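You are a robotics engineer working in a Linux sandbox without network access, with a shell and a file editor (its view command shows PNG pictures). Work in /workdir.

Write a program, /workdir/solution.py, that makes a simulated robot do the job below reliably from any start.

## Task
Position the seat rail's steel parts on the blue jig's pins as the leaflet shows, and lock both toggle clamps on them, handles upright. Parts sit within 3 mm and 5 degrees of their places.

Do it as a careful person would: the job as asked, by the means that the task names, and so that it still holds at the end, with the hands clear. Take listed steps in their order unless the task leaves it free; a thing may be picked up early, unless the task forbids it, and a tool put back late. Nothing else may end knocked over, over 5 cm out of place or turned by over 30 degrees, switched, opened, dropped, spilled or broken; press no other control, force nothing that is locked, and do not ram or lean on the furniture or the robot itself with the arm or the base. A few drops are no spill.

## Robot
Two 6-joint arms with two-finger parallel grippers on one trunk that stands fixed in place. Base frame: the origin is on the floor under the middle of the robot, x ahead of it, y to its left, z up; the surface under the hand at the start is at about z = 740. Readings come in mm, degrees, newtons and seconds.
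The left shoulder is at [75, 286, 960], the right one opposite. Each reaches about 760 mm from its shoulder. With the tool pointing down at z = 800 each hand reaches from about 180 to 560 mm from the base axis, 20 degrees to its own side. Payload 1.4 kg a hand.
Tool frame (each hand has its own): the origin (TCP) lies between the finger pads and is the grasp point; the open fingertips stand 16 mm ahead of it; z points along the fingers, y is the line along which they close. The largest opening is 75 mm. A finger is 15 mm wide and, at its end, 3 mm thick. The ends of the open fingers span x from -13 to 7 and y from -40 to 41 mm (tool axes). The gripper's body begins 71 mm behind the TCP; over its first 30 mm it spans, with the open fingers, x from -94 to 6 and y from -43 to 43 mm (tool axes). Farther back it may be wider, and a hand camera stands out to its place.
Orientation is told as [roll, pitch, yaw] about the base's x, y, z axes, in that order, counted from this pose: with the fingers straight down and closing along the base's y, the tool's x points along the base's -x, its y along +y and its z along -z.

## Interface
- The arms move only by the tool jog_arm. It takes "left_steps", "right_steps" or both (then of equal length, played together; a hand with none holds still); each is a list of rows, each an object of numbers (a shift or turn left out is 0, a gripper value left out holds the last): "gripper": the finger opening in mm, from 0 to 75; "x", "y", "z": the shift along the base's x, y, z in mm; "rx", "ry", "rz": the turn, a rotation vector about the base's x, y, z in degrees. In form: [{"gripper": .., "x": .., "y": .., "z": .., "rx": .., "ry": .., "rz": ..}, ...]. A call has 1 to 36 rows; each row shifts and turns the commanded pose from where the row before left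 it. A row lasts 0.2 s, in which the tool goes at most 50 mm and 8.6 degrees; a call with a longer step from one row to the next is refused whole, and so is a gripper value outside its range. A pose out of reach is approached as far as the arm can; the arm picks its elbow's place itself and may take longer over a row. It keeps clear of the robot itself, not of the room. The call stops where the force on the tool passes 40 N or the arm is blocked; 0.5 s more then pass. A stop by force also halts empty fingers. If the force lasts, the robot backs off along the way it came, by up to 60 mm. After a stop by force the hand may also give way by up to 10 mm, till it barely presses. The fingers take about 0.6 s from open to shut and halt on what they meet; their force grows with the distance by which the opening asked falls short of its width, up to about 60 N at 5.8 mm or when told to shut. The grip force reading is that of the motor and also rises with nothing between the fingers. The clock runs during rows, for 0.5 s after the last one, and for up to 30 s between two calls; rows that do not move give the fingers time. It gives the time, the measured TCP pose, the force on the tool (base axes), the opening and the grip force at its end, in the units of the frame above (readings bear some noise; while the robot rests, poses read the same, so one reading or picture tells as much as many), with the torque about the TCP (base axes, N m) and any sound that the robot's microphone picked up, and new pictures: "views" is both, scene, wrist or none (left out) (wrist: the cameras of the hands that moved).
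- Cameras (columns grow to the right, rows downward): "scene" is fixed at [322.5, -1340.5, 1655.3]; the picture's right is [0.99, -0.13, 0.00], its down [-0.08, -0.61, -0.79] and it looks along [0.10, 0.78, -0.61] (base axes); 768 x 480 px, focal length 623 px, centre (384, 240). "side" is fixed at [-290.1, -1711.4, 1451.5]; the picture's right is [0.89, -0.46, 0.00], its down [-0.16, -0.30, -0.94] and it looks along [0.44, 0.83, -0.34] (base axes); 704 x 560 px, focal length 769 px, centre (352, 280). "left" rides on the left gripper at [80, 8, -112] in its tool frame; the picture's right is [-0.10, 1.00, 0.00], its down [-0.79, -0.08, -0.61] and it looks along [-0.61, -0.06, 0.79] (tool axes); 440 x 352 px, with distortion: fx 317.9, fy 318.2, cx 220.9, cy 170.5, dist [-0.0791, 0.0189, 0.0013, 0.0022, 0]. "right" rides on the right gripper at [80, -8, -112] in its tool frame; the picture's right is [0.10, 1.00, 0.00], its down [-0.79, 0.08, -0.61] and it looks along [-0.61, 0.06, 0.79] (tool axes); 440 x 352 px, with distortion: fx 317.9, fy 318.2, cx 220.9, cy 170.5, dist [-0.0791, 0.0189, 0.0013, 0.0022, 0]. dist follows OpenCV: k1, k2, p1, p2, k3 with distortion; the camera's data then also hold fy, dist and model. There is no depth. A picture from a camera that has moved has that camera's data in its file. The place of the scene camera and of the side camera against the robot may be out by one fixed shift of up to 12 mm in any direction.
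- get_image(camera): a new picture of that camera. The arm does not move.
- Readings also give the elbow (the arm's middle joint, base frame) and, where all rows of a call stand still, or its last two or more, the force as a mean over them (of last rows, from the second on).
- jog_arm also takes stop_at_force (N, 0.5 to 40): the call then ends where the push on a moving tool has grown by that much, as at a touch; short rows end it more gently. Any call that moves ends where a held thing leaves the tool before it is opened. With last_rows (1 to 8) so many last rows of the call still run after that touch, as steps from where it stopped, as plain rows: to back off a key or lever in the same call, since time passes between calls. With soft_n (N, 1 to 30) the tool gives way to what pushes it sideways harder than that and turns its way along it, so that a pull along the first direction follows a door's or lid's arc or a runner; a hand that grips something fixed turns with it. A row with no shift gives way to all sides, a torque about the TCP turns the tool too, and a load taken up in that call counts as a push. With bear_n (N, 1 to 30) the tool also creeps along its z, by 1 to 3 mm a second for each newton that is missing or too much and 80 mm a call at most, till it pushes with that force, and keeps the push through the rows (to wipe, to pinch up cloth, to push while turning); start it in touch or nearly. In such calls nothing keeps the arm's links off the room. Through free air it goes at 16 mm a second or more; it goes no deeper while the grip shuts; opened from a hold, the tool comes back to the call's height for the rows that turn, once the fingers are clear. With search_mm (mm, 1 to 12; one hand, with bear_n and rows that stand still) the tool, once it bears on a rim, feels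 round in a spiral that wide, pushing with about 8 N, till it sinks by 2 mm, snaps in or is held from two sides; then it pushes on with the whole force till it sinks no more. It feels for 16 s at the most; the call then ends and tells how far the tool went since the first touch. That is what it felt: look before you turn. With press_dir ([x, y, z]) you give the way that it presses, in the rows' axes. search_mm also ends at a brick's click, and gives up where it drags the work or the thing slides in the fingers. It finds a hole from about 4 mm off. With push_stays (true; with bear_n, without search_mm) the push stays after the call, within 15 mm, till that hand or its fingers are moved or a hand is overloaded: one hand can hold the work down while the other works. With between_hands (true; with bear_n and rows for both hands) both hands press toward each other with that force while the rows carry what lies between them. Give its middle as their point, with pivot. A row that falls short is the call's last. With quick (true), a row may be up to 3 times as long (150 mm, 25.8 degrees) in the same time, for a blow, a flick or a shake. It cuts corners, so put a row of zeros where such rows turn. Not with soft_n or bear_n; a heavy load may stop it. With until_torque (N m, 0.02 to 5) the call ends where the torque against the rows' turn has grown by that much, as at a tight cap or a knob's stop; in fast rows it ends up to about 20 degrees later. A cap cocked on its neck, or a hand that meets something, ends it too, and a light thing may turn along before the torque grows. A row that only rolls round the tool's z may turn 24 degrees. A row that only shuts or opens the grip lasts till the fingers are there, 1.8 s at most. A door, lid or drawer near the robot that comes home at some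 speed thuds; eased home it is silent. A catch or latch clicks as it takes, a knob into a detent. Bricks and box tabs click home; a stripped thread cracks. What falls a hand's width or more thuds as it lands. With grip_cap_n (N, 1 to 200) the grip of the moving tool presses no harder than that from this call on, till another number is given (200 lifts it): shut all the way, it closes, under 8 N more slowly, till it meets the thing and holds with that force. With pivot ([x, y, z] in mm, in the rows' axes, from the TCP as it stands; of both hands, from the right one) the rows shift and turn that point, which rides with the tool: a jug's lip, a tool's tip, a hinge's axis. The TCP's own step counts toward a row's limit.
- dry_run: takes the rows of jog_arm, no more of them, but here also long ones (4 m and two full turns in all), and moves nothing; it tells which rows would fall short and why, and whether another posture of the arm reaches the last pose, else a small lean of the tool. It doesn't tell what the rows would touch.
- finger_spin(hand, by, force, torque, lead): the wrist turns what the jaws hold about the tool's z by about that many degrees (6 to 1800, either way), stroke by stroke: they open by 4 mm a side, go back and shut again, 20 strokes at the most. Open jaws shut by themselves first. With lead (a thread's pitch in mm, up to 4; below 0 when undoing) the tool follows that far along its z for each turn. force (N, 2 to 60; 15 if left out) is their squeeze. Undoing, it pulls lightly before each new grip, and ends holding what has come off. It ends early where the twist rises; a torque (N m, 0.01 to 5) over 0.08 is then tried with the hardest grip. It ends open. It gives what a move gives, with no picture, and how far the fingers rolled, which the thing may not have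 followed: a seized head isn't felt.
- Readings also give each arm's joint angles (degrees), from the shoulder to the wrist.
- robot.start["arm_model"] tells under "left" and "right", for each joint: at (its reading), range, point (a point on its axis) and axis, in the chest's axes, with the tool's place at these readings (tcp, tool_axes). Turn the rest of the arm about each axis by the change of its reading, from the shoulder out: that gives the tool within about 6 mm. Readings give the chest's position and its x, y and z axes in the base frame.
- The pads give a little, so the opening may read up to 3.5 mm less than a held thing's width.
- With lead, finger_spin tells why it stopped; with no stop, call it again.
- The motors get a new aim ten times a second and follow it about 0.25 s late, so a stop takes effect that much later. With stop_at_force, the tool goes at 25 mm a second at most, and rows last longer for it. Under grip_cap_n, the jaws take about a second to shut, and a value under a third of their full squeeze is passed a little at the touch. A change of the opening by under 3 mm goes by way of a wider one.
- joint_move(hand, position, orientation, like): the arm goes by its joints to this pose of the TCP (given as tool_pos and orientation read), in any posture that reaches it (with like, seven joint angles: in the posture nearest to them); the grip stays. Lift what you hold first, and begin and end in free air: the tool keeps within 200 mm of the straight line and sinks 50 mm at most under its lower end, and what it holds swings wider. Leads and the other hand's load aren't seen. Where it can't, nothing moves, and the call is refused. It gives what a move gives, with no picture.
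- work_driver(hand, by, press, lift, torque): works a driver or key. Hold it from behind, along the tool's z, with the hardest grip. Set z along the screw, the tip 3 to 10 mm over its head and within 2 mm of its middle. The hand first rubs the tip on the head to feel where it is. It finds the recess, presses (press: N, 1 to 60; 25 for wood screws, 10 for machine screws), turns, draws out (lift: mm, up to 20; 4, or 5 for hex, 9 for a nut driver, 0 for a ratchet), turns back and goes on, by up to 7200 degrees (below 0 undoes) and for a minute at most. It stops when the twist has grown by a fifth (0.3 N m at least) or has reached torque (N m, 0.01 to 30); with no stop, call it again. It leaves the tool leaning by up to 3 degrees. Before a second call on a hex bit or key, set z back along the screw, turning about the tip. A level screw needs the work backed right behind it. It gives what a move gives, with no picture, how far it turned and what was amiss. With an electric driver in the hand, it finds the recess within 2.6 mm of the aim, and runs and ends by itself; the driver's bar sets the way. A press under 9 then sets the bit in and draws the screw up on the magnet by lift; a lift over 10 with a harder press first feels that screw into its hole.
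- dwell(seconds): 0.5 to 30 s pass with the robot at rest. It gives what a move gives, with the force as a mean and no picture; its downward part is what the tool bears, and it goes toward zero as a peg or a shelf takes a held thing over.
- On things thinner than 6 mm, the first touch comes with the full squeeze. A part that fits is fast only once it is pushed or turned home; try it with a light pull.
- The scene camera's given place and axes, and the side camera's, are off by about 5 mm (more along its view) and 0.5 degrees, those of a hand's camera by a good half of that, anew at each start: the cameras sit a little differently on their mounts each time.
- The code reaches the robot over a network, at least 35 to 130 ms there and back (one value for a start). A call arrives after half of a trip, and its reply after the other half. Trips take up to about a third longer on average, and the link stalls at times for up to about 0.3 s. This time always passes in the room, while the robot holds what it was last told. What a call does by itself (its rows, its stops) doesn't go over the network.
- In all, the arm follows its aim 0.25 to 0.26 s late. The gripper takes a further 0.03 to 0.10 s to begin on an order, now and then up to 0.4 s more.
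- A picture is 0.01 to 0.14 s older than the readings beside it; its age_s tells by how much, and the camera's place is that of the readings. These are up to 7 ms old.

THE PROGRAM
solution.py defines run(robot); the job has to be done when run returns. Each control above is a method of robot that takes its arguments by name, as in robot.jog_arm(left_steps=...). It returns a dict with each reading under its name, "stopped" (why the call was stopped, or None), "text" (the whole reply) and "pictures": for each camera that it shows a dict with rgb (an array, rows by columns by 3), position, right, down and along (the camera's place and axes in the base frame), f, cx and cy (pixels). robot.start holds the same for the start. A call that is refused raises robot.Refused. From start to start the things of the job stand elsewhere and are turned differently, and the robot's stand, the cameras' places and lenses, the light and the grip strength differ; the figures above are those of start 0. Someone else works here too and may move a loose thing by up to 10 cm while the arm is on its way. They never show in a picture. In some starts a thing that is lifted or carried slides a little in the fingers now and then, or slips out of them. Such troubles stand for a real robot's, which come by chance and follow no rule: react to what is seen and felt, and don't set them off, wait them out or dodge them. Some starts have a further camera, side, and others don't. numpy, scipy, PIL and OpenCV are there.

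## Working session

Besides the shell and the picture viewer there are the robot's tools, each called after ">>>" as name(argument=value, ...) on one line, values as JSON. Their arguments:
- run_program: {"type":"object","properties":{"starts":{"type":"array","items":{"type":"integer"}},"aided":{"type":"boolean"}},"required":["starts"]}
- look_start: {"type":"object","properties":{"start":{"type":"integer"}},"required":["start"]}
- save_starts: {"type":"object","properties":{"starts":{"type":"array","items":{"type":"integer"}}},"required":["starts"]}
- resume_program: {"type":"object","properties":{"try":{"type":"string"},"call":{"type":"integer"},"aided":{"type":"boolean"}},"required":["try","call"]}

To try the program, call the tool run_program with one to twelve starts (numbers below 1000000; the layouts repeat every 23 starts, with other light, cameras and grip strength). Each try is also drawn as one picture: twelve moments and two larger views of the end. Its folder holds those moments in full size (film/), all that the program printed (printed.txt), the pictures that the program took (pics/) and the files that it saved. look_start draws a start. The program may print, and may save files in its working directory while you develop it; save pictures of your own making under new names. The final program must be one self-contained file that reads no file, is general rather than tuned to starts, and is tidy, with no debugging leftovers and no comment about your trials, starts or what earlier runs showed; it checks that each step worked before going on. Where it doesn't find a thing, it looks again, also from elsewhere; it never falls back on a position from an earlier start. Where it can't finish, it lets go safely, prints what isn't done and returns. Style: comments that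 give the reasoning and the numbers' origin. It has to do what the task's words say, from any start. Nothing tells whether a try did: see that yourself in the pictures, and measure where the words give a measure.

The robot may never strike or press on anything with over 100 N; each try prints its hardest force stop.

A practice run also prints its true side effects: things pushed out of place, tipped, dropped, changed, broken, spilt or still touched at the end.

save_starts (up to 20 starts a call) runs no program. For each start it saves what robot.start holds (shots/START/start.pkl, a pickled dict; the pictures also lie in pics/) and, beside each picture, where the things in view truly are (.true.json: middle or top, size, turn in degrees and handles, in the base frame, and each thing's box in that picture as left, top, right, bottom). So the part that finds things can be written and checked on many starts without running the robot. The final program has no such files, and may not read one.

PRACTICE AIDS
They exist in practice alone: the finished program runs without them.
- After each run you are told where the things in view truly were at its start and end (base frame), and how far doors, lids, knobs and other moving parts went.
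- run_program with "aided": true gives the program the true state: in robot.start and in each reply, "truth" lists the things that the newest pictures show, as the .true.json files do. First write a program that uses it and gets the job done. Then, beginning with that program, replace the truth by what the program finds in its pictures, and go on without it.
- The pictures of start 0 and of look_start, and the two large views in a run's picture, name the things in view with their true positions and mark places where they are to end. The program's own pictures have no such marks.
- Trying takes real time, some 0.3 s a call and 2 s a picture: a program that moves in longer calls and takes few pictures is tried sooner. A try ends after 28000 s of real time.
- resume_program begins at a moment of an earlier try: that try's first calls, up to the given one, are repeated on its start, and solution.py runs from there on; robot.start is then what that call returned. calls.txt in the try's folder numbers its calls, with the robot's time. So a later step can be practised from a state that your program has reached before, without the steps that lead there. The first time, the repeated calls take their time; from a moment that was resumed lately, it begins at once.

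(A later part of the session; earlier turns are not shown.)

```bash
cd /workdir && cat src/p4* src/p5*
```

```text
# ---------------------------------------------------------------------------- vision

class View:
    """One picture: its lens, its edges and colours, and a mask of what the robot hides."""

    def __init__(self, camera, picture):
        self.camera, self.rgb = camera, picture["rgb"]
        self.focal = np.array([picture["f"], picture.get("fy", picture["f"])])
        self.centre = np.array([picture["cx"], picture["cy"]])
        self.dist = np.array(picture.get("dist", np.zeros(5)), float)
        self.size = np.array(self.rgb.shape[1::-1])
        self.mask = np.zeros(self.rgb.shape[:2], np.uint8)
        # In logarithms, brightness, greenness and redness don't depend on exposure or colour cast.
        smooth = cv2.GaussianBlur(self.rgb.astype(np.float32), (0, 0), 0.6)
        r, g, b = cv2.split(np.log(smooth + 3 + 0.2 * float(np.median(smooth))))
        self.tones = cv2.merge([(r + g + b) / 3, 2 * g - r - b, 1.2 * (r - b)])
        self.edge_maps = {}

    def project(self, points):
        """Pixels for points in the camera's frame."""
        depth, (k1, k2, p1, p2, _) = np.maximum(points[..., 2], 5.0), self.dist
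        x, y = points[..., 0] / depth, points[..., 1] / depth
        r2 = np.minimum(x * x + y * y, 2.0)
        scale = 1 + r2 * (k1 + k2 * r2) + 2 * (p2 * x + p1 * y)
        return np.stack([(x * scale + p2 * r2) * self.focal[0] + self.centre[0], (y * scale + p1 * r2) * self.focal[1] + self.centre[1]], -1)

    def rays(self, pixels):
        K = np.array([[self.focal[0], 0, self.centre[0]], [0, self.focal[1], self.centre[1]], [0, 0, 1]])
        x = cv2.undistortPoints(np.array(pixels, float).reshape(-1, 1, 2), K, self.dist).reshape(-1, 2)
        return np.c_[x, np.ones(len(x))]

    def sample(self, image, pixels):
        """An image's values at pixels; 0 outside it."""
        x, y = (np.floor(pixels[..., i] + 0.5).astype(int) for i in (0, 1))
        return image.take(y * self.size[0] + x, mode="clip") * ((x >= 0) & (x < self.size[0]) & (y >= 0) & (y < self.size[1]))

    def shows(self, points):
        """Whether points in the camera's frame fall on the free part of the picture."""
        return (self.sample(self.mask == 0, self.project(points))) & (points[..., 2] > 20)

    def outline(self, body, T, margin):
        """The pixels that a body at T covers, widened by a margin."""
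        image = np.zeros_like(self.mask)
        for V in body.solids:
            V = carry(T, V)
            # Points between the corners cut the solid off in front of the lens and follow its distortion.
            V = np.vstack([V + (np.roll(V, k, 0) - V) * t for k in (1, 2, 4) for t in np.linspace(0, 1, 9)])
            pixels = np.clip(self.project(V[V[:, 2] > 20]), -5000, 5000)
            if len(pixels) > 2:
                cv2.fillConvexPoly(image, cv2.convexHull(np.rint(pixels).astype(np.int32)), 1)
        return cv2.dilate(image, np.ones((2 * margin + 1,) * 2, np.uint8))

    def cover(self, cloud):
        """Mask balls in the camera's frame."""
        cloud = cloud[cloud[:, 2] > cloud[:, 3] + 20]
        for (u, v), radius in zip(self.project(cloud[:, :3]), self.focal[0] * (cloud[:, 3] + 8) / cloud[:, 2]):
            cv2.circle(self.mask, (int(u), int(v)), int(radius), 1, -1)

    def colours(self, table):
        """Maps (0 to 1) of the things' colours, told apart from the greener half of these pixels of the table."""
        tones = self.tones[tuple(np.rint(table).astype(int).clip(0, self.size - 1).T[::-1])]
        light, green, red = cv2.split(self.tones - np.median(tones[tones[:, 1] >= np.median(tones[:, 1])], axis=0))
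        # Each threshold lies between the values measured on the table and on the thing.
        grey, yellow, dark = ((v / width).clip(0, 1) for v, width in ((-green - 0.12, 0.06), (red - 0.35, 0.15), (-light - 0.2, 0.2)))
        return {"steel": grey * (1 - yellow), "dark": np.maximum(grey, 0.6 * dark) * (1 - yellow), "yellow": yellow,
                "blue": grey * ((-red - 0.07) / 0.05).clip(0, 1), "white": grey * ((light - 0.3) / 0.1).clip(0, 1),
                "bare": (1 - grey) * (1 - yellow)}

    def edge_support(self, pixels, normals, blur):
        """How much of an edge across each normal lies near each pixel, less what is usual around it."""
        if blur not in self.edge_maps:
            gx, gy = (cv2.Sobel(self.tones, cv2.CV_32F, *order) / 8 for order in ((1, 0), (0, 1)))
            xx, xy, yy = (sum(cv2.split(product)) for product in (gx * gx, gx * gy, gy * gy))
            steep = [np.sqrt(np.abs(math.cos(a) ** 2 * xx + math.sin(2 * a) * xy + math.sin(a) ** 2 * yy))
                     for a in np.arange(12) * np.pi / 12]
            maps = []
            for k in range(12):
                edge = np.maximum(steep[k] - 1.5 * steep[k - 6] - 0.005, 0) * (self.mask == 0)
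                edge = cv2.GaussianBlur(edge / (edge + 0.04), (0, 0), blur)
                maps.append(np.pad((edge - 0.7 * cv2.blur(edge, (21, 21))) * (self.mask == 0), 1))
            self.edge_maps[blur] = np.array(maps)
        k = np.rint(np.arctan2(normals[..., 1], normals[..., 0]) * 12 / np.pi).astype(int) % 12
        x, y = (np.clip(pixels[..., i] + 1.5, 0, self.size[i] + 1).astype(int) for i in (0, 1))
        return self.edge_maps[blur][k, y, x]

    def nearest_edges(self, pixels, normals, reach):
        """The distance along each normal to the best edge within reach, and its clearness (0 to 1)."""
        steps = np.arange(-reach - 1, reach + 1.1, 0.5)
        line = pixels[:, None] + steps[:, None] * normals[:, None]
        beside = normals[:, None, ::-1] * (1.2, -1.2)
        tones = sum(cv2.remap(self.tones, (line + s * beside).astype(np.float32), None, cv2.INTER_CUBIC,
                              borderMode=cv2.BORDER_REPLICATE) for s in (-1, 0, 1))
        slope = np.linalg.norm(tones[:, 2:] - tones[:, :-2], axis=2) / 3 * self.sample(self.mask == 0, line[:, 1:-1])
        before, at, after, steps = slope[:, :-2], slope[:, 1:-1], slope[:, 2:], steps[2:-2]
        peak = (at >= before) & (at > after) & (before > 0) & (after > 0) & (at > 0.012)
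        merit = peak * at / (at + 0.06) * np.exp(-0.5 * (steps / (0.8 * reach)) ** 2)
        best = np.arange(len(merit)), merit.argmax(1)
        before, at, after = before[best], at[best], after[best]
        offset = steps[best[1]] + 0.25 * (before - after) / np.minimum(before - 2 * at + after, -1e-6)
        return offset * peak[best], at ** 2 / (at ** 2 + 0.04 ** 2) * peak[best]


class Trace:
    """The samples of a thing's wire that a view shows when the thing is at T in the camera's frame."""

    def __init__(self, view, kind, T, blockers=()):
        wire, points = kind.wire, carry(T, kind.wire.points)
        to_eye = unit(inv(T)[:3, 3] - wire.points)
        a, b = (to_eye * wire.n1).sum(1), (to_eye * wire.n2).sum(1)
        facing = np.where(wire.sort == Wire.ROUND, a * b < 0, np.maximum(a, b) > 0.03)
        k = np.flatnonzero(facing & view.shows(points))
        span = wire.span[k] * np.linalg.norm(view.project(points[k] + wire.ways[k] @ T[:3, :3].T) - view.project(points[k]), axis=1)
        thin = max(1, int(2.5 / span.mean())) if len(k) else 1
        k, span = k[::thin], span[::thin] * thin
        self.share = thin * len(k) / max(facing.sum(), 1)  # how much of it isn't hidden by other things
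        for body, S in [(kind.body, T), *blockers]:
            if len(k):
                clear = ~body.hides(inv(S)[:3, 3], carry(inv(S) @ T, wire.probes[k]))
                k, span, self.share = k[clear], span[clear], self.share * (1 if S is T else clear.mean())
        self.view, self.points, self.ways = view, wire.points[k], wire.ways[k]
        # An outline or a hole counts fully for each 4 pixels; a fold is rounded and often faint.
        self.weight = np.minimum(span / 4, 1) * np.where((a * b < 0)[k] | (wire.sort[k] == Wire.DRAWN), 1.0, 0.35)

    def at(self, T):
        """Pixels, edge normals, and how the pixels move with a twist of the thing."""
        P = carry(T, self.points)
        pixels = self.view.project(P)
        normals = unit(self.view.project(P + 0.1 * self.ways @ T[:3, :3].T) - pixels)[:, ::-1] * (-1, 1)
        G = np.concatenate([np.broadcast_to(np.eye(2), (len(P), 2, 2)), -P[:, :2, None] / P[:, 2:, None]], axis=2)
        G = (G * self.view.focal[:, None] / P[:, 2:, None]) @ T[:3, :3]
        return pixels, normals, np.concatenate([G, np.radians(np.cross(self.points[:, None], G))], axis=2)


class Fit:
    """A wire drawn onto the picture's edges, from a start pose and against a prior (pose, covariance)."""

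    def __init__(self, view, kind, start, prior, covariance, blockers=()):
        self.pose, self.score, self.quality, self.surprise, self.share, self.good = start, 0.0, 0.0, 0.0, 0.0, False
        stiffness = np.linalg.inv(covariance)
        for reaches in ((4, 3, 3), (2, 2, 1.5)):
            trace = Trace(view, kind, self.pose, blockers)
            if trace.weight.sum() < 4:
                return
            for reach in reaches:
                pixels, normals, motion = trace.at(self.pose)
                offset, clearness = view.nearest_edges(pixels, normals, reach)
                J = np.einsum("ni,nij->nj", normals, motion)
                # An edge is placed to half a pixel; ones far off the wire belong to something else.
                weight = trace.weight * clearness / (1 + (offset / (0.3 * reach)) ** 2) ** 2 / 0.5 ** 2
                self.information = J.T @ (J * weight[:, None])
                pull = J.T @ (weight * offset) - stiffness @ untwist(inv(prior) @ self.pose)
                self.pose = self.pose @ twist(np.linalg.solve(self.information + stiffness, pull))
        error = untwist(inv(prior) @ self.pose)
        self.surprise, self.share = error @ stiffness @ error, trace.share
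        hits, crosswise = clearness * np.exp(-0.5 * (offset / 0.7) ** 2), trace.weight * unit(J[:, 1]) ** 2
        self.score = trace.weight @ hits
        self.quality = self.score / trace.weight.sum()
        self.along = crosswise @ hits / (crosswise.sum() + 1e-9)
        # True fits have edges along 55 to 85 % of the wire, false ones along less than 45 %.
        self.good = self.quality > 0.45 and self.surprise < 40


def match(view, kind, T, covariance, blockers=()):
    """The best fit of a thing within the uncertainty of its pose T in the camera; None if it is out of view."""
    trace = Trace(view, kind, T, blockers)
    if trace.weight.sum() < 6:
        return None
    few = slice(None, None, len(trace.weight) // 250 + 1)
    pixels, normals, motion, weight = (v[few] for v in (*trace.at(T), trace.weight))
    # Search along the independent ways in which the uncertainty moves the wire in the picture.
    root = np.linalg.cholesky(covariance)
    squares, ways = np.linalg.eigh(np.einsum("nij,nik->jk", motion @ root, motion @ root) / len(pixels))
    spread, ways = np.sqrt(np.maximum(squares, 1e-9)), root @ ways
    moves = (motion @ ways).reshape(-1, 6).T.astype(np.float32)
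    tries = RANDOM.normal(0, 1.2, (int(np.clip(6 * np.prod(np.maximum(2 * spread, 1)), 40, 6000)), 6)) * (spread > 0.7)
    tries[0] = 0
    for blur, stride in ((2.0, 3.0), (2.0, 2.0), (1.0, 1.2), (1.0, 0.7)):
        moved = pixels.astype(np.float32) + (tries.astype(np.float32) @ moves).reshape(len(tries), -1, 2)
        merit = view.edge_support(moved, normals, blur) @ weight / weight.sum() - 0.002 * (tries ** 2).sum(1)
        leaders, tries = [], tries[np.argsort(-merit)[:300]]
        while len(tries) and len(leaders) < 10:
            leaders.append(tries[0])
            tries = tries[np.linalg.norm((tries - tries[0]) * spread, axis=1) > 3]
        tries = np.repeat(leaders, 40, axis=0) + RANDOM.normal(0, 1, (40 * len(leaders), 6)) * np.minimum(stride / spread, 0.5)
        tries[::40] = leaders
    starts = [T @ twist(ways @ z) for z in leaders[:2]] + ([T] if spread.max() < 6 else [])
    return max((Fit(view, kind, start, T, covariance, blockers) for start in starts), key=lambda fit: fit.score - 0.3 * fit.surprise)


def propose(view, C, kind, marked, bare):
    """Poses on the table where a kind covers its colour and has bare table round it. C is the camera's pose."""
    _, blobs = cv2.connectedComponents((marked > 0.5).astype(np.uint8))
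    rows, columns = np.nonzero(blobs)
    if len(rows) < 10:
        return []
    size = np.bincount(blobs.ravel())[blobs[rows, columns]]
    chance = np.where(size < 8, 1e-9, size ** -0.6)  # a small blob gets its share of the seeds too
    rays = view.rays(np.c_[columns, rows][RANDOM.choice(len(rows), 2000, p=chance / chance.sum())]) @ C[:3, :3].T
    middle = kind.marks.mean(0) * (1, 1, 0)
    spots = C[:3, 3] + rays * (TABLE_Z + kind.marks[:, 2].mean() - C[2, 3]) / np.minimum(rays[:, 2:], -0.05)
    tries, points = np.c_[spots[:, :2], RANDOM.uniform(0, 360, len(spots))], np.vstack([kind.marks, kind.fringe]) - middle
    flat, period, reach = points[:, 0] + 1j * points[:, 1], 360 / len(kind.turns), kind.body.radius
    for stride in (1.0, 0.5, 0.25, 0.12):
        laid = (tries[:, :1] + 1j * tries[:, 1:2]) + flat * np.exp(1j * np.radians(tries[:, 2:]))
        pixels = view.project(carry(inv(C), np.stack([laid.real, laid.imag, np.broadcast_to(points[:, 2] + TABLE_Z, laid.shape)], 2)))
        merit = view.sample(marked, pixels[:, :len(kind.marks)]).mean(1) * view.sample(bare, pixels[:, len(kind.marks):]).mean(1)
        leaders = []
        while len(leaders) < 16 and merit.max() > 0.1:
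            best = tries[merit.argmax()]
            leaders.append((best, merit.max()))
            turn = np.abs((tries[:, 2] - best[2] + period / 2) % period - period / 2)
            merit[(np.linalg.norm(tries[:, :2] - best[:2], axis=1) < 0.5 * reach) & (turn < 30)] = 0
        if not leaders:
            return []
        noise = RANDOM.normal(0, stride, (40 * len(leaders), 3)) * (0.15 * reach, 0.15 * reach, 12)
        noise[::40] = 0
        tries = np.repeat([best for best, _ in leaders], 40, axis=0) + noise
    return [lying(*best) @ shift(*-middle) for best, merit in leaders if merit > max(0.3, 0.65 * leaders[0][1])]


class Fingers:
    """The outlines of the fingers that the hand camera sees, as a thing to be fitted."""

    body = Body([box(0, 1, 0, 1, -300, -299)])  # the outlines are never hidden

    def __init__(self, hand, gap):
        tip = [(6.7, 2.4, 15), (6.4, 4.25, 6), (6.2, 6.0, -3), (6.0, 7.55, -10)]
        curves = []
        for side, flank, far in ((-1, (12.0, 17.3, 21.85), (-49.7, 2.2, -30)), (1, (12.25, 17.7, 22.15), (-51.8, 3.1, -30))):
            lines = [tip + [(6.26 + 0.028 * z, y, z) for y, z in zip(flank, (-20, -32, -42))],
                     [(6.7, 0.8, 16.2), (6.7, 1.8, 16.2)], [(-7.75, -0.44, 15), far]]
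            if side < 0:  # this finger carries the rack
                lines += [[(7, -8, -61.75), (7, -27, -61.75)], [(7, -32.5, -61), (7, -32.5, -69)]]
            else:
                lines += [[(-1, 23.5, -60.3), (-25, 23.5, -60.3)]]
            curves += [((np.array(line) + (0, gap / 2, 0)) * (1, side * SIDE[hand], 1), np.array([1.0, 0, 0])) for line in lines]
        self.wire = Wire(self.body, curves, 1.2)


# ---------------------------------------------------------------------------- belief

class Thing:
    """A thing of the job. Its pose is that of its parent (the room, a hand or the jig), then
    its pivot, then an uncertain twist, then the rest."""

    def __init__(self, kind):
        self.kind, self.parent, self.pivot, self.rest = kind, None, np.eye(4), np.eye(4)
        self.known = False  # found, and not missed since
        self.sightings = 0  # plain views of it since it was found
        self.grip = None  # how it was last taken
        self.tried = []  # the hands and grips that were tried on it where it lies
        self.fit = None  # its good fit in the newest picture, if there was one


class Belief:
    """A Kalman filter over the errors of the arms and cameras and the poses of the things."""

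    # An arm's errors: the zeros of its joints, their yield to gravity, and a twist each at the
    # shoulder and the tool. Usual values (for the right arm) and spreads are from calibrating
    # both arms on the jig; the spreads have room to spare.
    ARM_USUAL = np.r_[[0.0] * 6, 0.4, 0.15, 0.6, -0.55, 0, -0.3, -3.4, -0.12, -1.14, 0, 0.5, 0.5, -2.3, 0.14, -0.25, 0.3]
    ARM_SPREAD = np.r_[1, 1, 1, 3, 3, 3, [0.3] * 4, 10, 4, 3, 0.25, 0.25, 0.05, [1.0] * 3, [0.2] * 3]
    BACKLASH = 0.08  # of joint 1, which no weight holds to one side
    # What this model leaves; it is a new error after some 25 degrees of travel.
    DRIFT, DRIFT_TRAVEL = np.array([0.6, 0.6, 0.6, 0.15, 0.15, 0.15]), 25.0
    HAND_CAMERA = np.array([2.5, 2.5, 3.0, 0.3, 0.3, 0.3])
    ROOM_CAMERA = np.array([9.0, 9.0, 10.0, 0.5, 0.5, 0.5])

    def __init__(self, joints):
        self.x, self.P, self.slots = np.zeros(0), np.zeros((0, 0)), {}
        self.q, self.mounts, self.play = dict(joints), dict(MOUNT), dict.fromkeys(HANDS, 0.0)
        for hand in HANDS:
            self.renew((hand, "arm"), self.ARM_SPREAD)
            self.renew((hand, "drift"), self.DRIFT)
            self.renew((hand, "camera"), self.HAND_CAMERA)

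    def renew(self, key, sigmas):
        """Forget all about one block of unknowns."""
        if key not in self.slots:
            self.slots[key] = np.arange(len(sigmas)) + len(self.x)
            self.x, self.P = np.pad(self.x, (0, len(sigmas))), np.pad(self.P, (0, len(sigmas)))
        k = self.slots[key]
        self.x[k], self.P[k], self.P[:, k] = 0, 0, 0
        self.P[k, k] = np.square(sigmas)

    def loosen(self, key, sigmas):
        self.P[self.slots[key], self.slots[key]] += np.square(sigmas)

    def put(self, thing, T, sigmas, parent=None, pivot=None):
        """Begin anew with a thing at T in its parent's frame."""
        thing.parent, thing.pivot, thing.known = parent, T if pivot is None else pivot, True
        thing.rest = inv(thing.pivot) @ T
        self.renew(thing, sigmas)

    def add_camera(self, camera, picture):
        U, _, Vt = np.linalg.svd(np.c_[picture["right"], picture["down"], picture["along"]])
        self.mounts[camera] = pose(U @ Vt, picture["position"])
        self.renew((camera, "camera"), self.ROOM_CAMERA)

    def moved(self, hand, q):
        k, kept = self.slots[hand, "drift"], math.exp(-np.linalg.norm(q - self.q[hand]) / self.DRIFT_TRAVEL)
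        self.play[hand] = np.clip(self.play[hand] + q[0] - self.q[hand][0], -self.BACKLASH, self.BACKLASH)
        self.q[hand] = q
        self.x[k] *= kept
        self.P[k] *= kept
        self.P[:, k] *= kept
        self.loosen((hand, "drift"), self.DRIFT * math.sqrt(1 - kept ** 2))

    def tool(self, hand, q=None):
        """Where the fingers truly are when the motors read q."""
        q, e = self.q[hand] if q is None else q, self.ARM_USUAL + self.x[self.slots[hand, "arm"]]
        true = q + e[:6] + np.concatenate([[-self.play[hand]], e[6:10] * (levers(q) - (1.2, 1, 0.2, 0)), [0]])
        s = SIDE[hand]
        mirror, shoulder = np.array([1, s, 1, s, 1, s]), shift(60, -300 * s, 960)
        return (shoulder @ twist(e[10:16] * mirror) @ inv(shoulder) @ forward(hand, true)
                @ twist(e[16:] * mirror + self.x[self.slots[hand, "drift"]]))

    def joints(self, hand, T):
        """What the motors have to read for the fingers to be at T truly."""
        wanted = inverse(hand, T)
        q = wanted - self.x[self.slots[hand, "arm"][:6]]
        for _ in range(2 if leeway(q) > -8 else 0):
            q = q + wanted - inverse(hand, self.tool(hand, q))
        return q

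    def camera(self, name):
        mount = self.mounts[name] @ twist(self.x[self.slots[name, "camera"]])
        return self.tool(name) @ mount if name in HANDS else mount

    def place(self, thing):
        """The pose in the room of a thing, or of a hand by its name."""
        if thing is None or thing in HANDS:
            return np.eye(4) if thing is None else self.tool(thing)
        return self.place(thing.parent) @ thing.pivot @ twist(self.x[self.slots[thing]]) @ thing.rest

    def unknowns(self, thing):
        if thing is None or thing in HANDS:
            return [] if thing is None else [(thing, "arm"), (thing, "drift")]
        return [thing] + self.unknowns(thing.parent)

    def seen_from(self, camera, thing):
        """A thing's pose in a camera's frame, and how it twists with each unknown."""
        ends = [set(self.unknowns(camera if camera in HANDS else None)), set(self.unknowns(thing))]
        T, J = inv(self.camera(camera)) @ self.place(thing), np.zeros((6, len(self.x)))
        for key in (ends[0] ^ ends[1]) | {(camera, "camera")}:
            for i in self.slots[key]:
                self.x[i] += 0.01
                J[:, i] = untwist(inv(self.camera(camera) @ T) @ self.place(thing)) / 0.01
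                self.x[i] -= 0.01
        return T, J

    def sight(self, view, thing, kind, blockers=(), doubt=None):
        """Fit a thing about where it is believed to be, or within a further doubt; None if it is out of view."""
        T, J = self.seen_from(view.camera, thing)
        # A fit is never better than the wire model: 0.2 mm across the view, 0.3 % of the distance along it.
        line = T[:3, :3].T @ carry(T, kind.wire.points.mean(0))
        floor = np.diag([0.2] * 3 + [0.1] * 3) ** 2
        floor[:3, :3] += np.outer(line, line) * 0.003 ** 2
        extra = 0 if doubt is None else J[:, self.slots[thing]] * np.square(doubt) @ J[:, self.slots[thing]].T
        fit = match(view, kind, T, J @ self.P @ J.T + floor + extra, blockers)
        if fit is not None:
            fit.floor, fit.doubt = floor, doubt
        return fit

    def learn(self, camera, thing, fit):
        """The filter's update from a fit."""
        if fit.doubt is not None:
            self.loosen(thing, fit.doubt)
        T, J = self.seen_from(camera, thing)
        S, error = J @ self.P @ J.T + fit.floor, untwist(inv(T) @ fit.pose)
        gain = self.P @ J.T @ np.linalg.inv(S)
        self.x += gain @ error
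        if np.abs(error[3:]).max() > 1:  # so large a step isn't linear; make up for it
            aim = fit.pose @ twist(-fit.floor @ np.linalg.solve(S, error))
            T, J = self.seen_from(camera, thing)
            S = J @ self.P @ J.T + fit.floor
            gain = self.P @ J.T @ np.linalg.inv(S)
            self.x += gain @ untwist(inv(T) @ aim)
        self.P -= gain @ (S - np.linalg.inv(np.linalg.inv(S) + fit.information)) @ gain.T
        self.P = (self.P + self.P.T) / 2
```

```bash
cd /workdir && cat src/p6* src/p7*
```

```text
# ---------------------------------------------------------------------------- motion

class Setback(Exception):
    """A step didn't work out; it may when tried again."""


class Slip(Setback):
    """The robot felt a part leave its fingers."""


class Arm:
    """Drives one arm by its joints, in the angles that its motors read."""

    # A moving joint trails its command by this much, and joints 2 to 5 by more with the weight
    # that their gears bear (measured by going to and fro in many postures).
    FRICTION, GEARING = np.array([0.38, 0.43, 0.43, 0.6, 0.63, 0.73]), np.array([0.85, 0.5, 0.25, 0])
    # Fading swings, from well over the friction to well under it. The elbow swings against its
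    # neighbours, which keeps the tool within some 2 mm sideways.
    SWINGS = np.outer((np.linspace(1.35, 0.5, 8) * (-1) ** np.arange(8)).repeat(2), (1, 1, -1, 1, 1, 1))
    STIFFNESS = np.array([80, 80, 80, 10, 10, 10])  # N m per radian, from how far the joints yield to a part's weight

    def __init__(self, robot, hand):
        self.robot, self.hand = robot, hand
        self.q = read_joints(robot.start, hand)
        self.aim = self.q.copy()  # the command, which the rows add to
        self.gap = robot.start[hand + "_finger_gap"]
        self.sag = np.zeros(6)
        self.load = None  # the weight in the fingers, and its centre in the tool frame
        self.on_move = lambda hand, q: None

    def friction(self, q):
        return self.FRICTION + np.pad(self.GEARING * np.abs(levers(q)), 1)

    def bias(self, q):
        """What a command needs on top of q to hold the arm there, with its load."""
        if self.load is None:
            return self.sag
        weight, centre = self.load
        heights = np.array([carry(forward(self.hand, q + step), centre)[2] for step in np.eye(7, 6) * np.degrees(0.01)])
        torques = weight * (heights[:6] - heights[6]) / 0.01 / 1000
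        return self.sag + np.degrees(torques / self.STIFFNESS)

    def play(self, aims, gap=None):
        """Send joint commands as rows, cut to the longest step that a row may take."""
        path = [self.aim]
        for aim in aims:
            step = untwist(inv(forward(self.hand, path[-1])) @ forward(self.hand, aim))
            pieces = int(max(np.linalg.norm(step[:3]) / 46, np.linalg.norm(step[3:]) / 8)) + 1
            path.extend(np.linspace(path[-1], aim, pieces + 1)[1:])
        for first in range(0, len(path) - 1, 36):
            piece, rows = path[first:first + 37], []
            for A, B in itertools.pairwise(forward(self.hand, q) for q in piece):
                values = np.r_[B[:3, 3] - A[:3, 3], untwist(B @ inv(A))[3:]]
                rows.append(dict(zip(("x", "y", "z", "rx", "ry", "rz"), map(float, values))))
            if gap is not None:
                rows[0]["gripper"] = float(gap)
            try:
                reply = self.robot.jog_arm(**{self.hand + "_steps": rows})
            except self.robot.Refused as refusal:
                raise Setback(str(refusal)) from refusal
            self.q, self.gap = read_joints(reply, self.hand), reply[self.hand + "_finger_gap"]
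            self.on_move(self.hand, self.q)
            # After a stop, or a pose out of reach, the robot drops the rest of its command.
            cut_short = reply["stopped"] or "out of reach" in reply["text"]
            self.aim = self.q.copy() if cut_short else piece[-1]
            if reply["stopped"]:
                raise (Slip if "left the tool" in reply["stopped"] else Setback)(reply["stopped"])
            if cut_short:
                break

    def glide(self, path, speed=1.0, gap=None):
        """Go through joint waypoints, easing in and out of each leg and leading each joint by its friction."""
        aims, q = [], self.q
        for goal in path:
            poses = [forward(self.hand, q + (goal - q) * i / 4) for i in range(5)]
            steps = np.array([untwist(inv(A) @ B) for A, B in zip(poses, poses[1:])])
            # Full speed is 36 mm or 6.5 degrees a row; faster, the soft arm swings past its goal.
            length = 4 * max(np.linalg.norm(steps[:, :3], axis=1).max() / 36, np.linalg.norm(steps[:, 3:], axis=1).max() / 6.5) / speed
            count = math.ceil(length + min(3.0, 2.5 * math.sqrt(length)))
            pace = np.minimum(np.minimum(np.arange(count), np.arange(count)[::-1]) + 1, 4)
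            way = np.clip((goal - q) / 0.3, -1, 1)
            leg = [at + self.bias(at) + way * self.friction(at) for at in q + np.outer(np.cumsum(pace) / pace.sum(), goal - q)]
            if aims and len(aims) + len(leg) > 32:
                self.play(aims, gap)
                aims = []
            aims, q = aims + leg, goal
        self.play(aims + [aims[-1], aims[-1], q + self.bias(q)], gap)

    def nudge(self, goal, shake=False):
        """A small move. The command goes past the goal by the friction and returns to it, so no force is left.

        That is good to about 2 mm. Shaking works the friction out of the joints and is three times as exact."""
        bias, friction = self.bias(goal), self.friction(goal)
        aims = self.q + np.outer((0.5, 1, 1), goal - self.q) + np.clip((goal - self.q) / 0.3, -1, 1) * friction
        swings = goal + self.SWINGS * friction if shake else []
        self.play(np.array([*aims, *swings, goal]) + bias)

    def home_in(self, goal):
        """In free air, what is still amiss after shaking is the arm's sag in this posture."""
        self.nudge(goal, shake=True)
        self.sag += 0.6 * np.clip(goal - self.q, -1, 1)

    def grip(self, gap):
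        """Move the fingers with the arm slack, leaving any load to what it rests on."""
        self.load = None
        self.play([self.q + self.sag] * 3, gap)


# ------------------------------------------------------------------------------ room

class Place:
    """Where a part is to go: on the jig, with its pins' tips standing that far through it, or on the table."""

    def __init__(self, T, jig=None, through=0.0):
        self.pose, self.jig, self.through = T, jig, through


class Room:
    """The things of the job: finds them, keeps track of them and tells how near an arm comes to them."""

    # The table in front of the robot's shelf, as far as the arms could reach.
    CELLS = np.array([(x, y, TABLE_Z) for x in range(170, 840, 20) for y in range(-760, 761, 20)])
    ZONE = Body([box(160, 850, -770, 770, TABLE_Z, TABLE_Z + 40)])
    NEAR = 500.0  # a hand's camera tells the small parts apart up to this distance
    SLID = np.array([4, 1.5, 4, 4, 8, 4])  # how far a part may slide in the fingers between two looks

    def __init__(self, robot, arms):
        self.robot, self.arms = robot, arms
        self.belief = Belief({hand: arm.q for hand, arm in arms.items()})
        self.jig, self.leaflet, self.clamps = Thing(JIG), Thing(LEAFLET), [Thing(CLAMP), Thing(CLAMP)]
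        self.parts = [Thing(kind) for kind, places in STEPS for _ in places]
        self.unseen = np.ones(len(self.CELLS))  # how likely each cell is to hold a missing thing
        self.ground = np.zeros((2, 2))  # a rectangle that is sure to be table, as two corners in the jig's frame
        self.places = {kind: [Place(pose(rz(turn), (0, y, z)), self.jig, tip - z - kind.holes[0, 2]) for y, z, turn, tip in spots]
                       for kind, spots in STEPS}
        self.loaded = {}  # each part that has been seen to sit on the jig, and its place
        self.jig_views = dict.fromkeys(HANDS, 0)
        self.lenses = {hand: View(hand, robot.start["pictures"][hand]) for hand in HANDS}  # for planning views
        for view in self.lenses.values():
            self.mask_hand(view)

    def place(self, thing):
        return self.belief.place(thing)

    def angle(self, clamp, axle):
        """How far a clamp's handle is from upright."""
        up = (inv(self.place(self.jig) @ axle) @ self.place(clamp))[:3, 2]
        return math.degrees(math.atan2(up[1], up[2]))

    def missing(self):
        return [thing for thing in [self.jig, self.leaflet] + self.parts if not thing.known]

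    def held(self, hand):
        return next((part for part in self.parts if part.known and part.parent == hand), None)

    def lose(self, thing):
        """A thing isn't where it was. It was moved by 100 mm at most, or fell not much farther."""
        distance = np.linalg.norm(self.CELLS[:, :2] - self.place(thing)[:2, 3], axis=1)
        self.unseen = (self.unseen if self.missing() else 0) + 0.02 + np.exp(-0.5 * (distance / 90) ** 2)
        thing.known, thing.parent, thing.sightings, thing.tried = False, None, 0, []

    def vacant(self, kind):
        return [place for place in self.places[kind] if place not in self.loaded.values()]

    def loose(self):
        return [part for part in self.parts if part.known and part.parent is None]

    def note_ground(self):
        """The jig is bolted square to the table, so the table spans at least the things on it."""
        for thing in [self.jig, self.leaflet] + self.loose():
            points = np.vstack([self.ground, carry(inv(self.place(self.jig)) @ self.place(thing), thing.kind.skin)[:, :2]])
            self.ground = np.array([points.min(0), points.max(0)])

    def solids(self, skip=()):
        """Each known obstacle's body and pose."""
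        things = [self.jig, self.leaflet] + self.clamps + self.parts
        feet = [(CLAMP_FOOT, self.place(self.jig) @ axle) for axle in CLAMP_AXLES if self.jig.known]
        return [(thing.kind.body, self.place(thing)) for thing in things if thing.known and thing not in skip] + feet

    def arm_cloud(self, hand):
        return np.vstack([carry_balls(self.belief.tool(hand), hand_balls(self.arms[hand].gap)), link_balls(hand, self.arms[hand].q)])

    def look(self, camera, doubts={}):
        """Take a picture and learn from it all that it shows. doubts: how far some things may be off."""
        picture = self.robot.get_image(camera=camera)["pictures"][camera]
        if camera not in self.belief.mounts:
            self.belief.add_camera(camera, picture)
        view = View(camera, picture)
        self.mask_robot(view)
        # The jig comes first: it tells the most about where the camera is.
        things = [self.jig] + self.parts + self.clamps + [self.leaflet]
        for thing in things:
            thing.fit = None
            if thing.known:
                self.track(view, thing, doubts.get(thing))
        if self.missing():
            self.search(view)
        if camera in HANDS and self.jig.fit:
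            self.jig_views[camera] += self.jig.fit.share > 0.3
        return view

    def mask_hand(self, view):
        hand, belief, gap = view.camera, self.belief, self.arms[view.camera].gap
        if gap > 60 and not self.held(hand):  # the open fingers tell how the camera sits on the hand
            fit = belief.sight(view, hand, Fingers(hand, gap))
            if fit and fit.quality > 0.5:
                belief.learn(hand, hand, fit)
        rack = box(-30, 8, -gap / 2 - 27, 33 - gap / 2, -70, -58) * (1, SIDE[hand], 1)
        gripper = Body([V for solid in FINGER for V in finger_pair(solid, gap)] + [rack, box(-94, 3, -60, 60, -101, -66)])
        view.mask |= view.outline(gripper, inv(belief.camera(hand)) @ belief.tool(hand), 3)
        view.mask[300:] = 1  # the gripper's body

    def mask_robot(self, view):
        camera, belief = view.camera, self.belief
        if camera in HANDS:
            self.mask_hand(view)
        C = inv(belief.camera(camera))
        view.mask |= view.outline(SHELF, C, 4)
        for hand in HANDS:
            cloud = link_balls(hand, belief.q[hand])[:12] if hand == camera else self.arm_cloud(hand)
            view.cover(carry_balls(C, cloud))
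        view.edge_maps = {}

    def blockers(self, camera, thing):
        """The other bodies that may stand between a camera and a thing, in the camera's frame."""
        C = inv(self.belief.camera(camera))
        aim, found = carry(C @ self.place(thing), thing.kind.body.middle), []
        for body, T in self.solids(skip=[thing]):
            middle = carry(C @ T, body.middle)
            nearest = aim * np.clip(middle @ aim / (aim @ aim), 0, 1)
            if np.linalg.norm(middle - nearest) < body.radius + thing.kind.body.radius:
                found.append((body, C @ T))
        return found

    def screened(self, hand, thing):
        """Whether other things, such as a clamp's handle, hide most of a thing from a hand's camera."""
        T = inv(self.belief.camera(hand)) @ self.place(thing)
        return thing.known and Trace(self.lenses[hand], thing.kind, T, self.blockers(hand, thing)).share < 0.5

    def track(self, view, thing, doubt):
        """Fit a known thing. A loose one that should be in plain view and isn't is lost."""
        belief, kind = self.belief, thing.kind
        points = carry(inv(belief.camera(view.camera)) @ self.place(thing), kind.skin)
        shown, distance = view.shows(points).mean(), np.linalg.norm(points.mean(0))
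        if shown == 0 or (kind.body.radius * view.focal[0] / distance < 7):  # too small to be fitted
            return
        blockers = self.blockers(view.camera, thing)
        fit = belief.sight(view, thing, kind, blockers)
        loose = thing in self.parts and thing.parent is None
        if doubt is None and (loose or thing.parent == view.camera):
            doubt = kind.spread if loose else self.SLID
        if doubt is not None:
            other = belief.sight(view, thing, kind, blockers, doubt)
            # The freer fit has to be clearly better, and not just by bringing more of the wire into view.
            if other and other.good and not (fit and fit.good and (other.score < 1.1 * fit.score + 2 or other.quality < 1.08 * fit.quality)):
                fit = other
        plain = bool(fit) and fit.share > 0.6 and distance < self.NEAR
        if fit and fit.good:
            belief.learn(view.camera, thing, fit)
            thing.fit, thing.sightings = fit, thing.sightings + plain
        elif loose and plain:
            self.lose(thing)

    def search(self, view):
        """Look for the missing things in what is left of a picture."""
        belief, camera = self.belief, view.camera
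        cells = carry(inv(belief.camera(camera)), self.CELLS)
        if view.shows(cells).sum() < 20:
            return
        colours = view.colours(view.project(cells[view.shows(cells)]))
        # Big things first, so that their holes and corners aren't taken for small ones.
        for kinds in ([JIG], [LEAFLET], [CHANNEL, PANEL], [SEAT, BELT, BULKHEAD], [NUT]):
            if kinds[0].body.radius < 100 and not (camera in HANDS and self.jig.known):
                break  # the room's camera is too far off to tell the small parts apart
            missing = {thing.kind: thing for thing in self.missing() if thing.kind in kinds}
            hidden = self.hidden(view) if missing else None
            finds = [find for thing in missing.values() for find in self.candidates(view, thing, colours, hidden)]
            taken = []
            for _, kind, T in sorted(finds, key=lambda find: -find[0]):
                thing = next((thing for thing in self.missing() if thing.kind is kind), None)
                if thing and all(kind.body.distance(carry(inv(T), spots)).min() > 0 for spots in taken):
                    belief.put(thing, T, kind.spread)
                    self.track(view, thing, None)
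                    thing.known = thing.fit is not None
                taken.append(carry(T, kind.skin))
            if kinds == [JIG] and missing and self.jig.known:
                for clamp, axle in zip(self.clamps, CLAMP_AXLES):
                    belief.put(clamp, axle @ pose(rx(-CLAMP_OPEN)), [0.3, 0.3, 0.3, 2, 0.2, 0.2], parent=self.jig)
        self.rule_out(view, colours)

    def rule_out(self, view, colours):
        """Bare table holds no missing thing. A small spot on it that is too far off to be told is worth a visit."""
        cells, hidden = carry(inv(self.belief.camera(view.camera)), self.CELLS), self.hidden(view)
        pixels, distance, shown = view.project(cells), np.linalg.norm(cells, axis=1), view.shows(cells)
        _, blobs, stats, _ = cv2.connectedComponentsWithStats(((colours["bare"] < 0.5) & ~hidden).astype(np.uint8))
        size = np.sqrt(stats[blobs, cv2.CC_STAT_AREA]) * (blobs > 0) * np.median(distance[shown]) / view.focal[0]
        spot, patch = (view.sample(cv2.dilate(area.astype(np.uint8), np.ones((11, 11), np.uint8)), pixels) > 0
                       for area in ((size > 10) & (size < 80), size >= 80))
        self.unseen *= np.select([~shown, spot & (distance > self.NEAR), spot | patch, view.sample(hidden, pixels)], [1, 8, 0.3, 0.7], 0.1)
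        self.unseen = self.unseen.clip(1e-4, 30)

    def hidden(self, view):
        """The pixels that the robot and the known things take up."""
        C = inv(self.belief.camera(view.camera))
        return view.mask + sum(view.outline(body, C @ T, 2) for body, T in self.solids()) > 0

    def candidates(self, view, thing, colours, hidden):
        """Places in a picture where both the edges and the colours are those of a thing: (score, kind, pose)."""
        belief, camera, kind = self.belief, view.camera, thing.kind
        C = belief.camera(camera)
        zone = view.outline(self.ZONE, inv(C), 0) if kind is not LEAFLET else 1
        marked, bare = np.where(hidden, 0.3, colours[kind.colour] * zone), np.where(hidden, 0.6, colours["bare"])
        finds = []
        for T in propose(view, C, kind, marked, bare):
            if (kind.body.radius < 100 and apart(T, C) > 1.1 * self.NEAR) or (kind is LEAFLET and T[:2, 0] @ T[:2, 3] < 0):
                continue  # too far to be told apart, or a leaflet that faces away from the robot
            belief.put(thing, T, kind.spread)
            fit = belief.sight(view, thing, kind, self.blockers(camera, thing))
            if fit and fit.good and kind is JIG:  # only its label tells its two ends apart
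                belief.put(thing, C @ fit.pose @ pose(rz(180)), kind.spread)
                fit = max(fit, belief.sight(view, thing, kind) or fit, key=lambda fit: fit.score)
            thing.known = False
            if fit and fit.quality > 0.55 and fit.share > (0.7 if thing in self.parts else 0.4):
                inside, around = (view.project(carry(fit.pose, spots)) for spots in (kind.marks, kind.fringe))
                if view.sample(marked, inside).mean() * view.sample(bare, around).mean() > 0.25:
                    found = C @ fit.pose
                    finds.append((fit.score * fit.quality, kind, lying(*found[:2, 3], math.degrees(math.atan2(found[1, 0], found[0, 0])))))
        return finds
```

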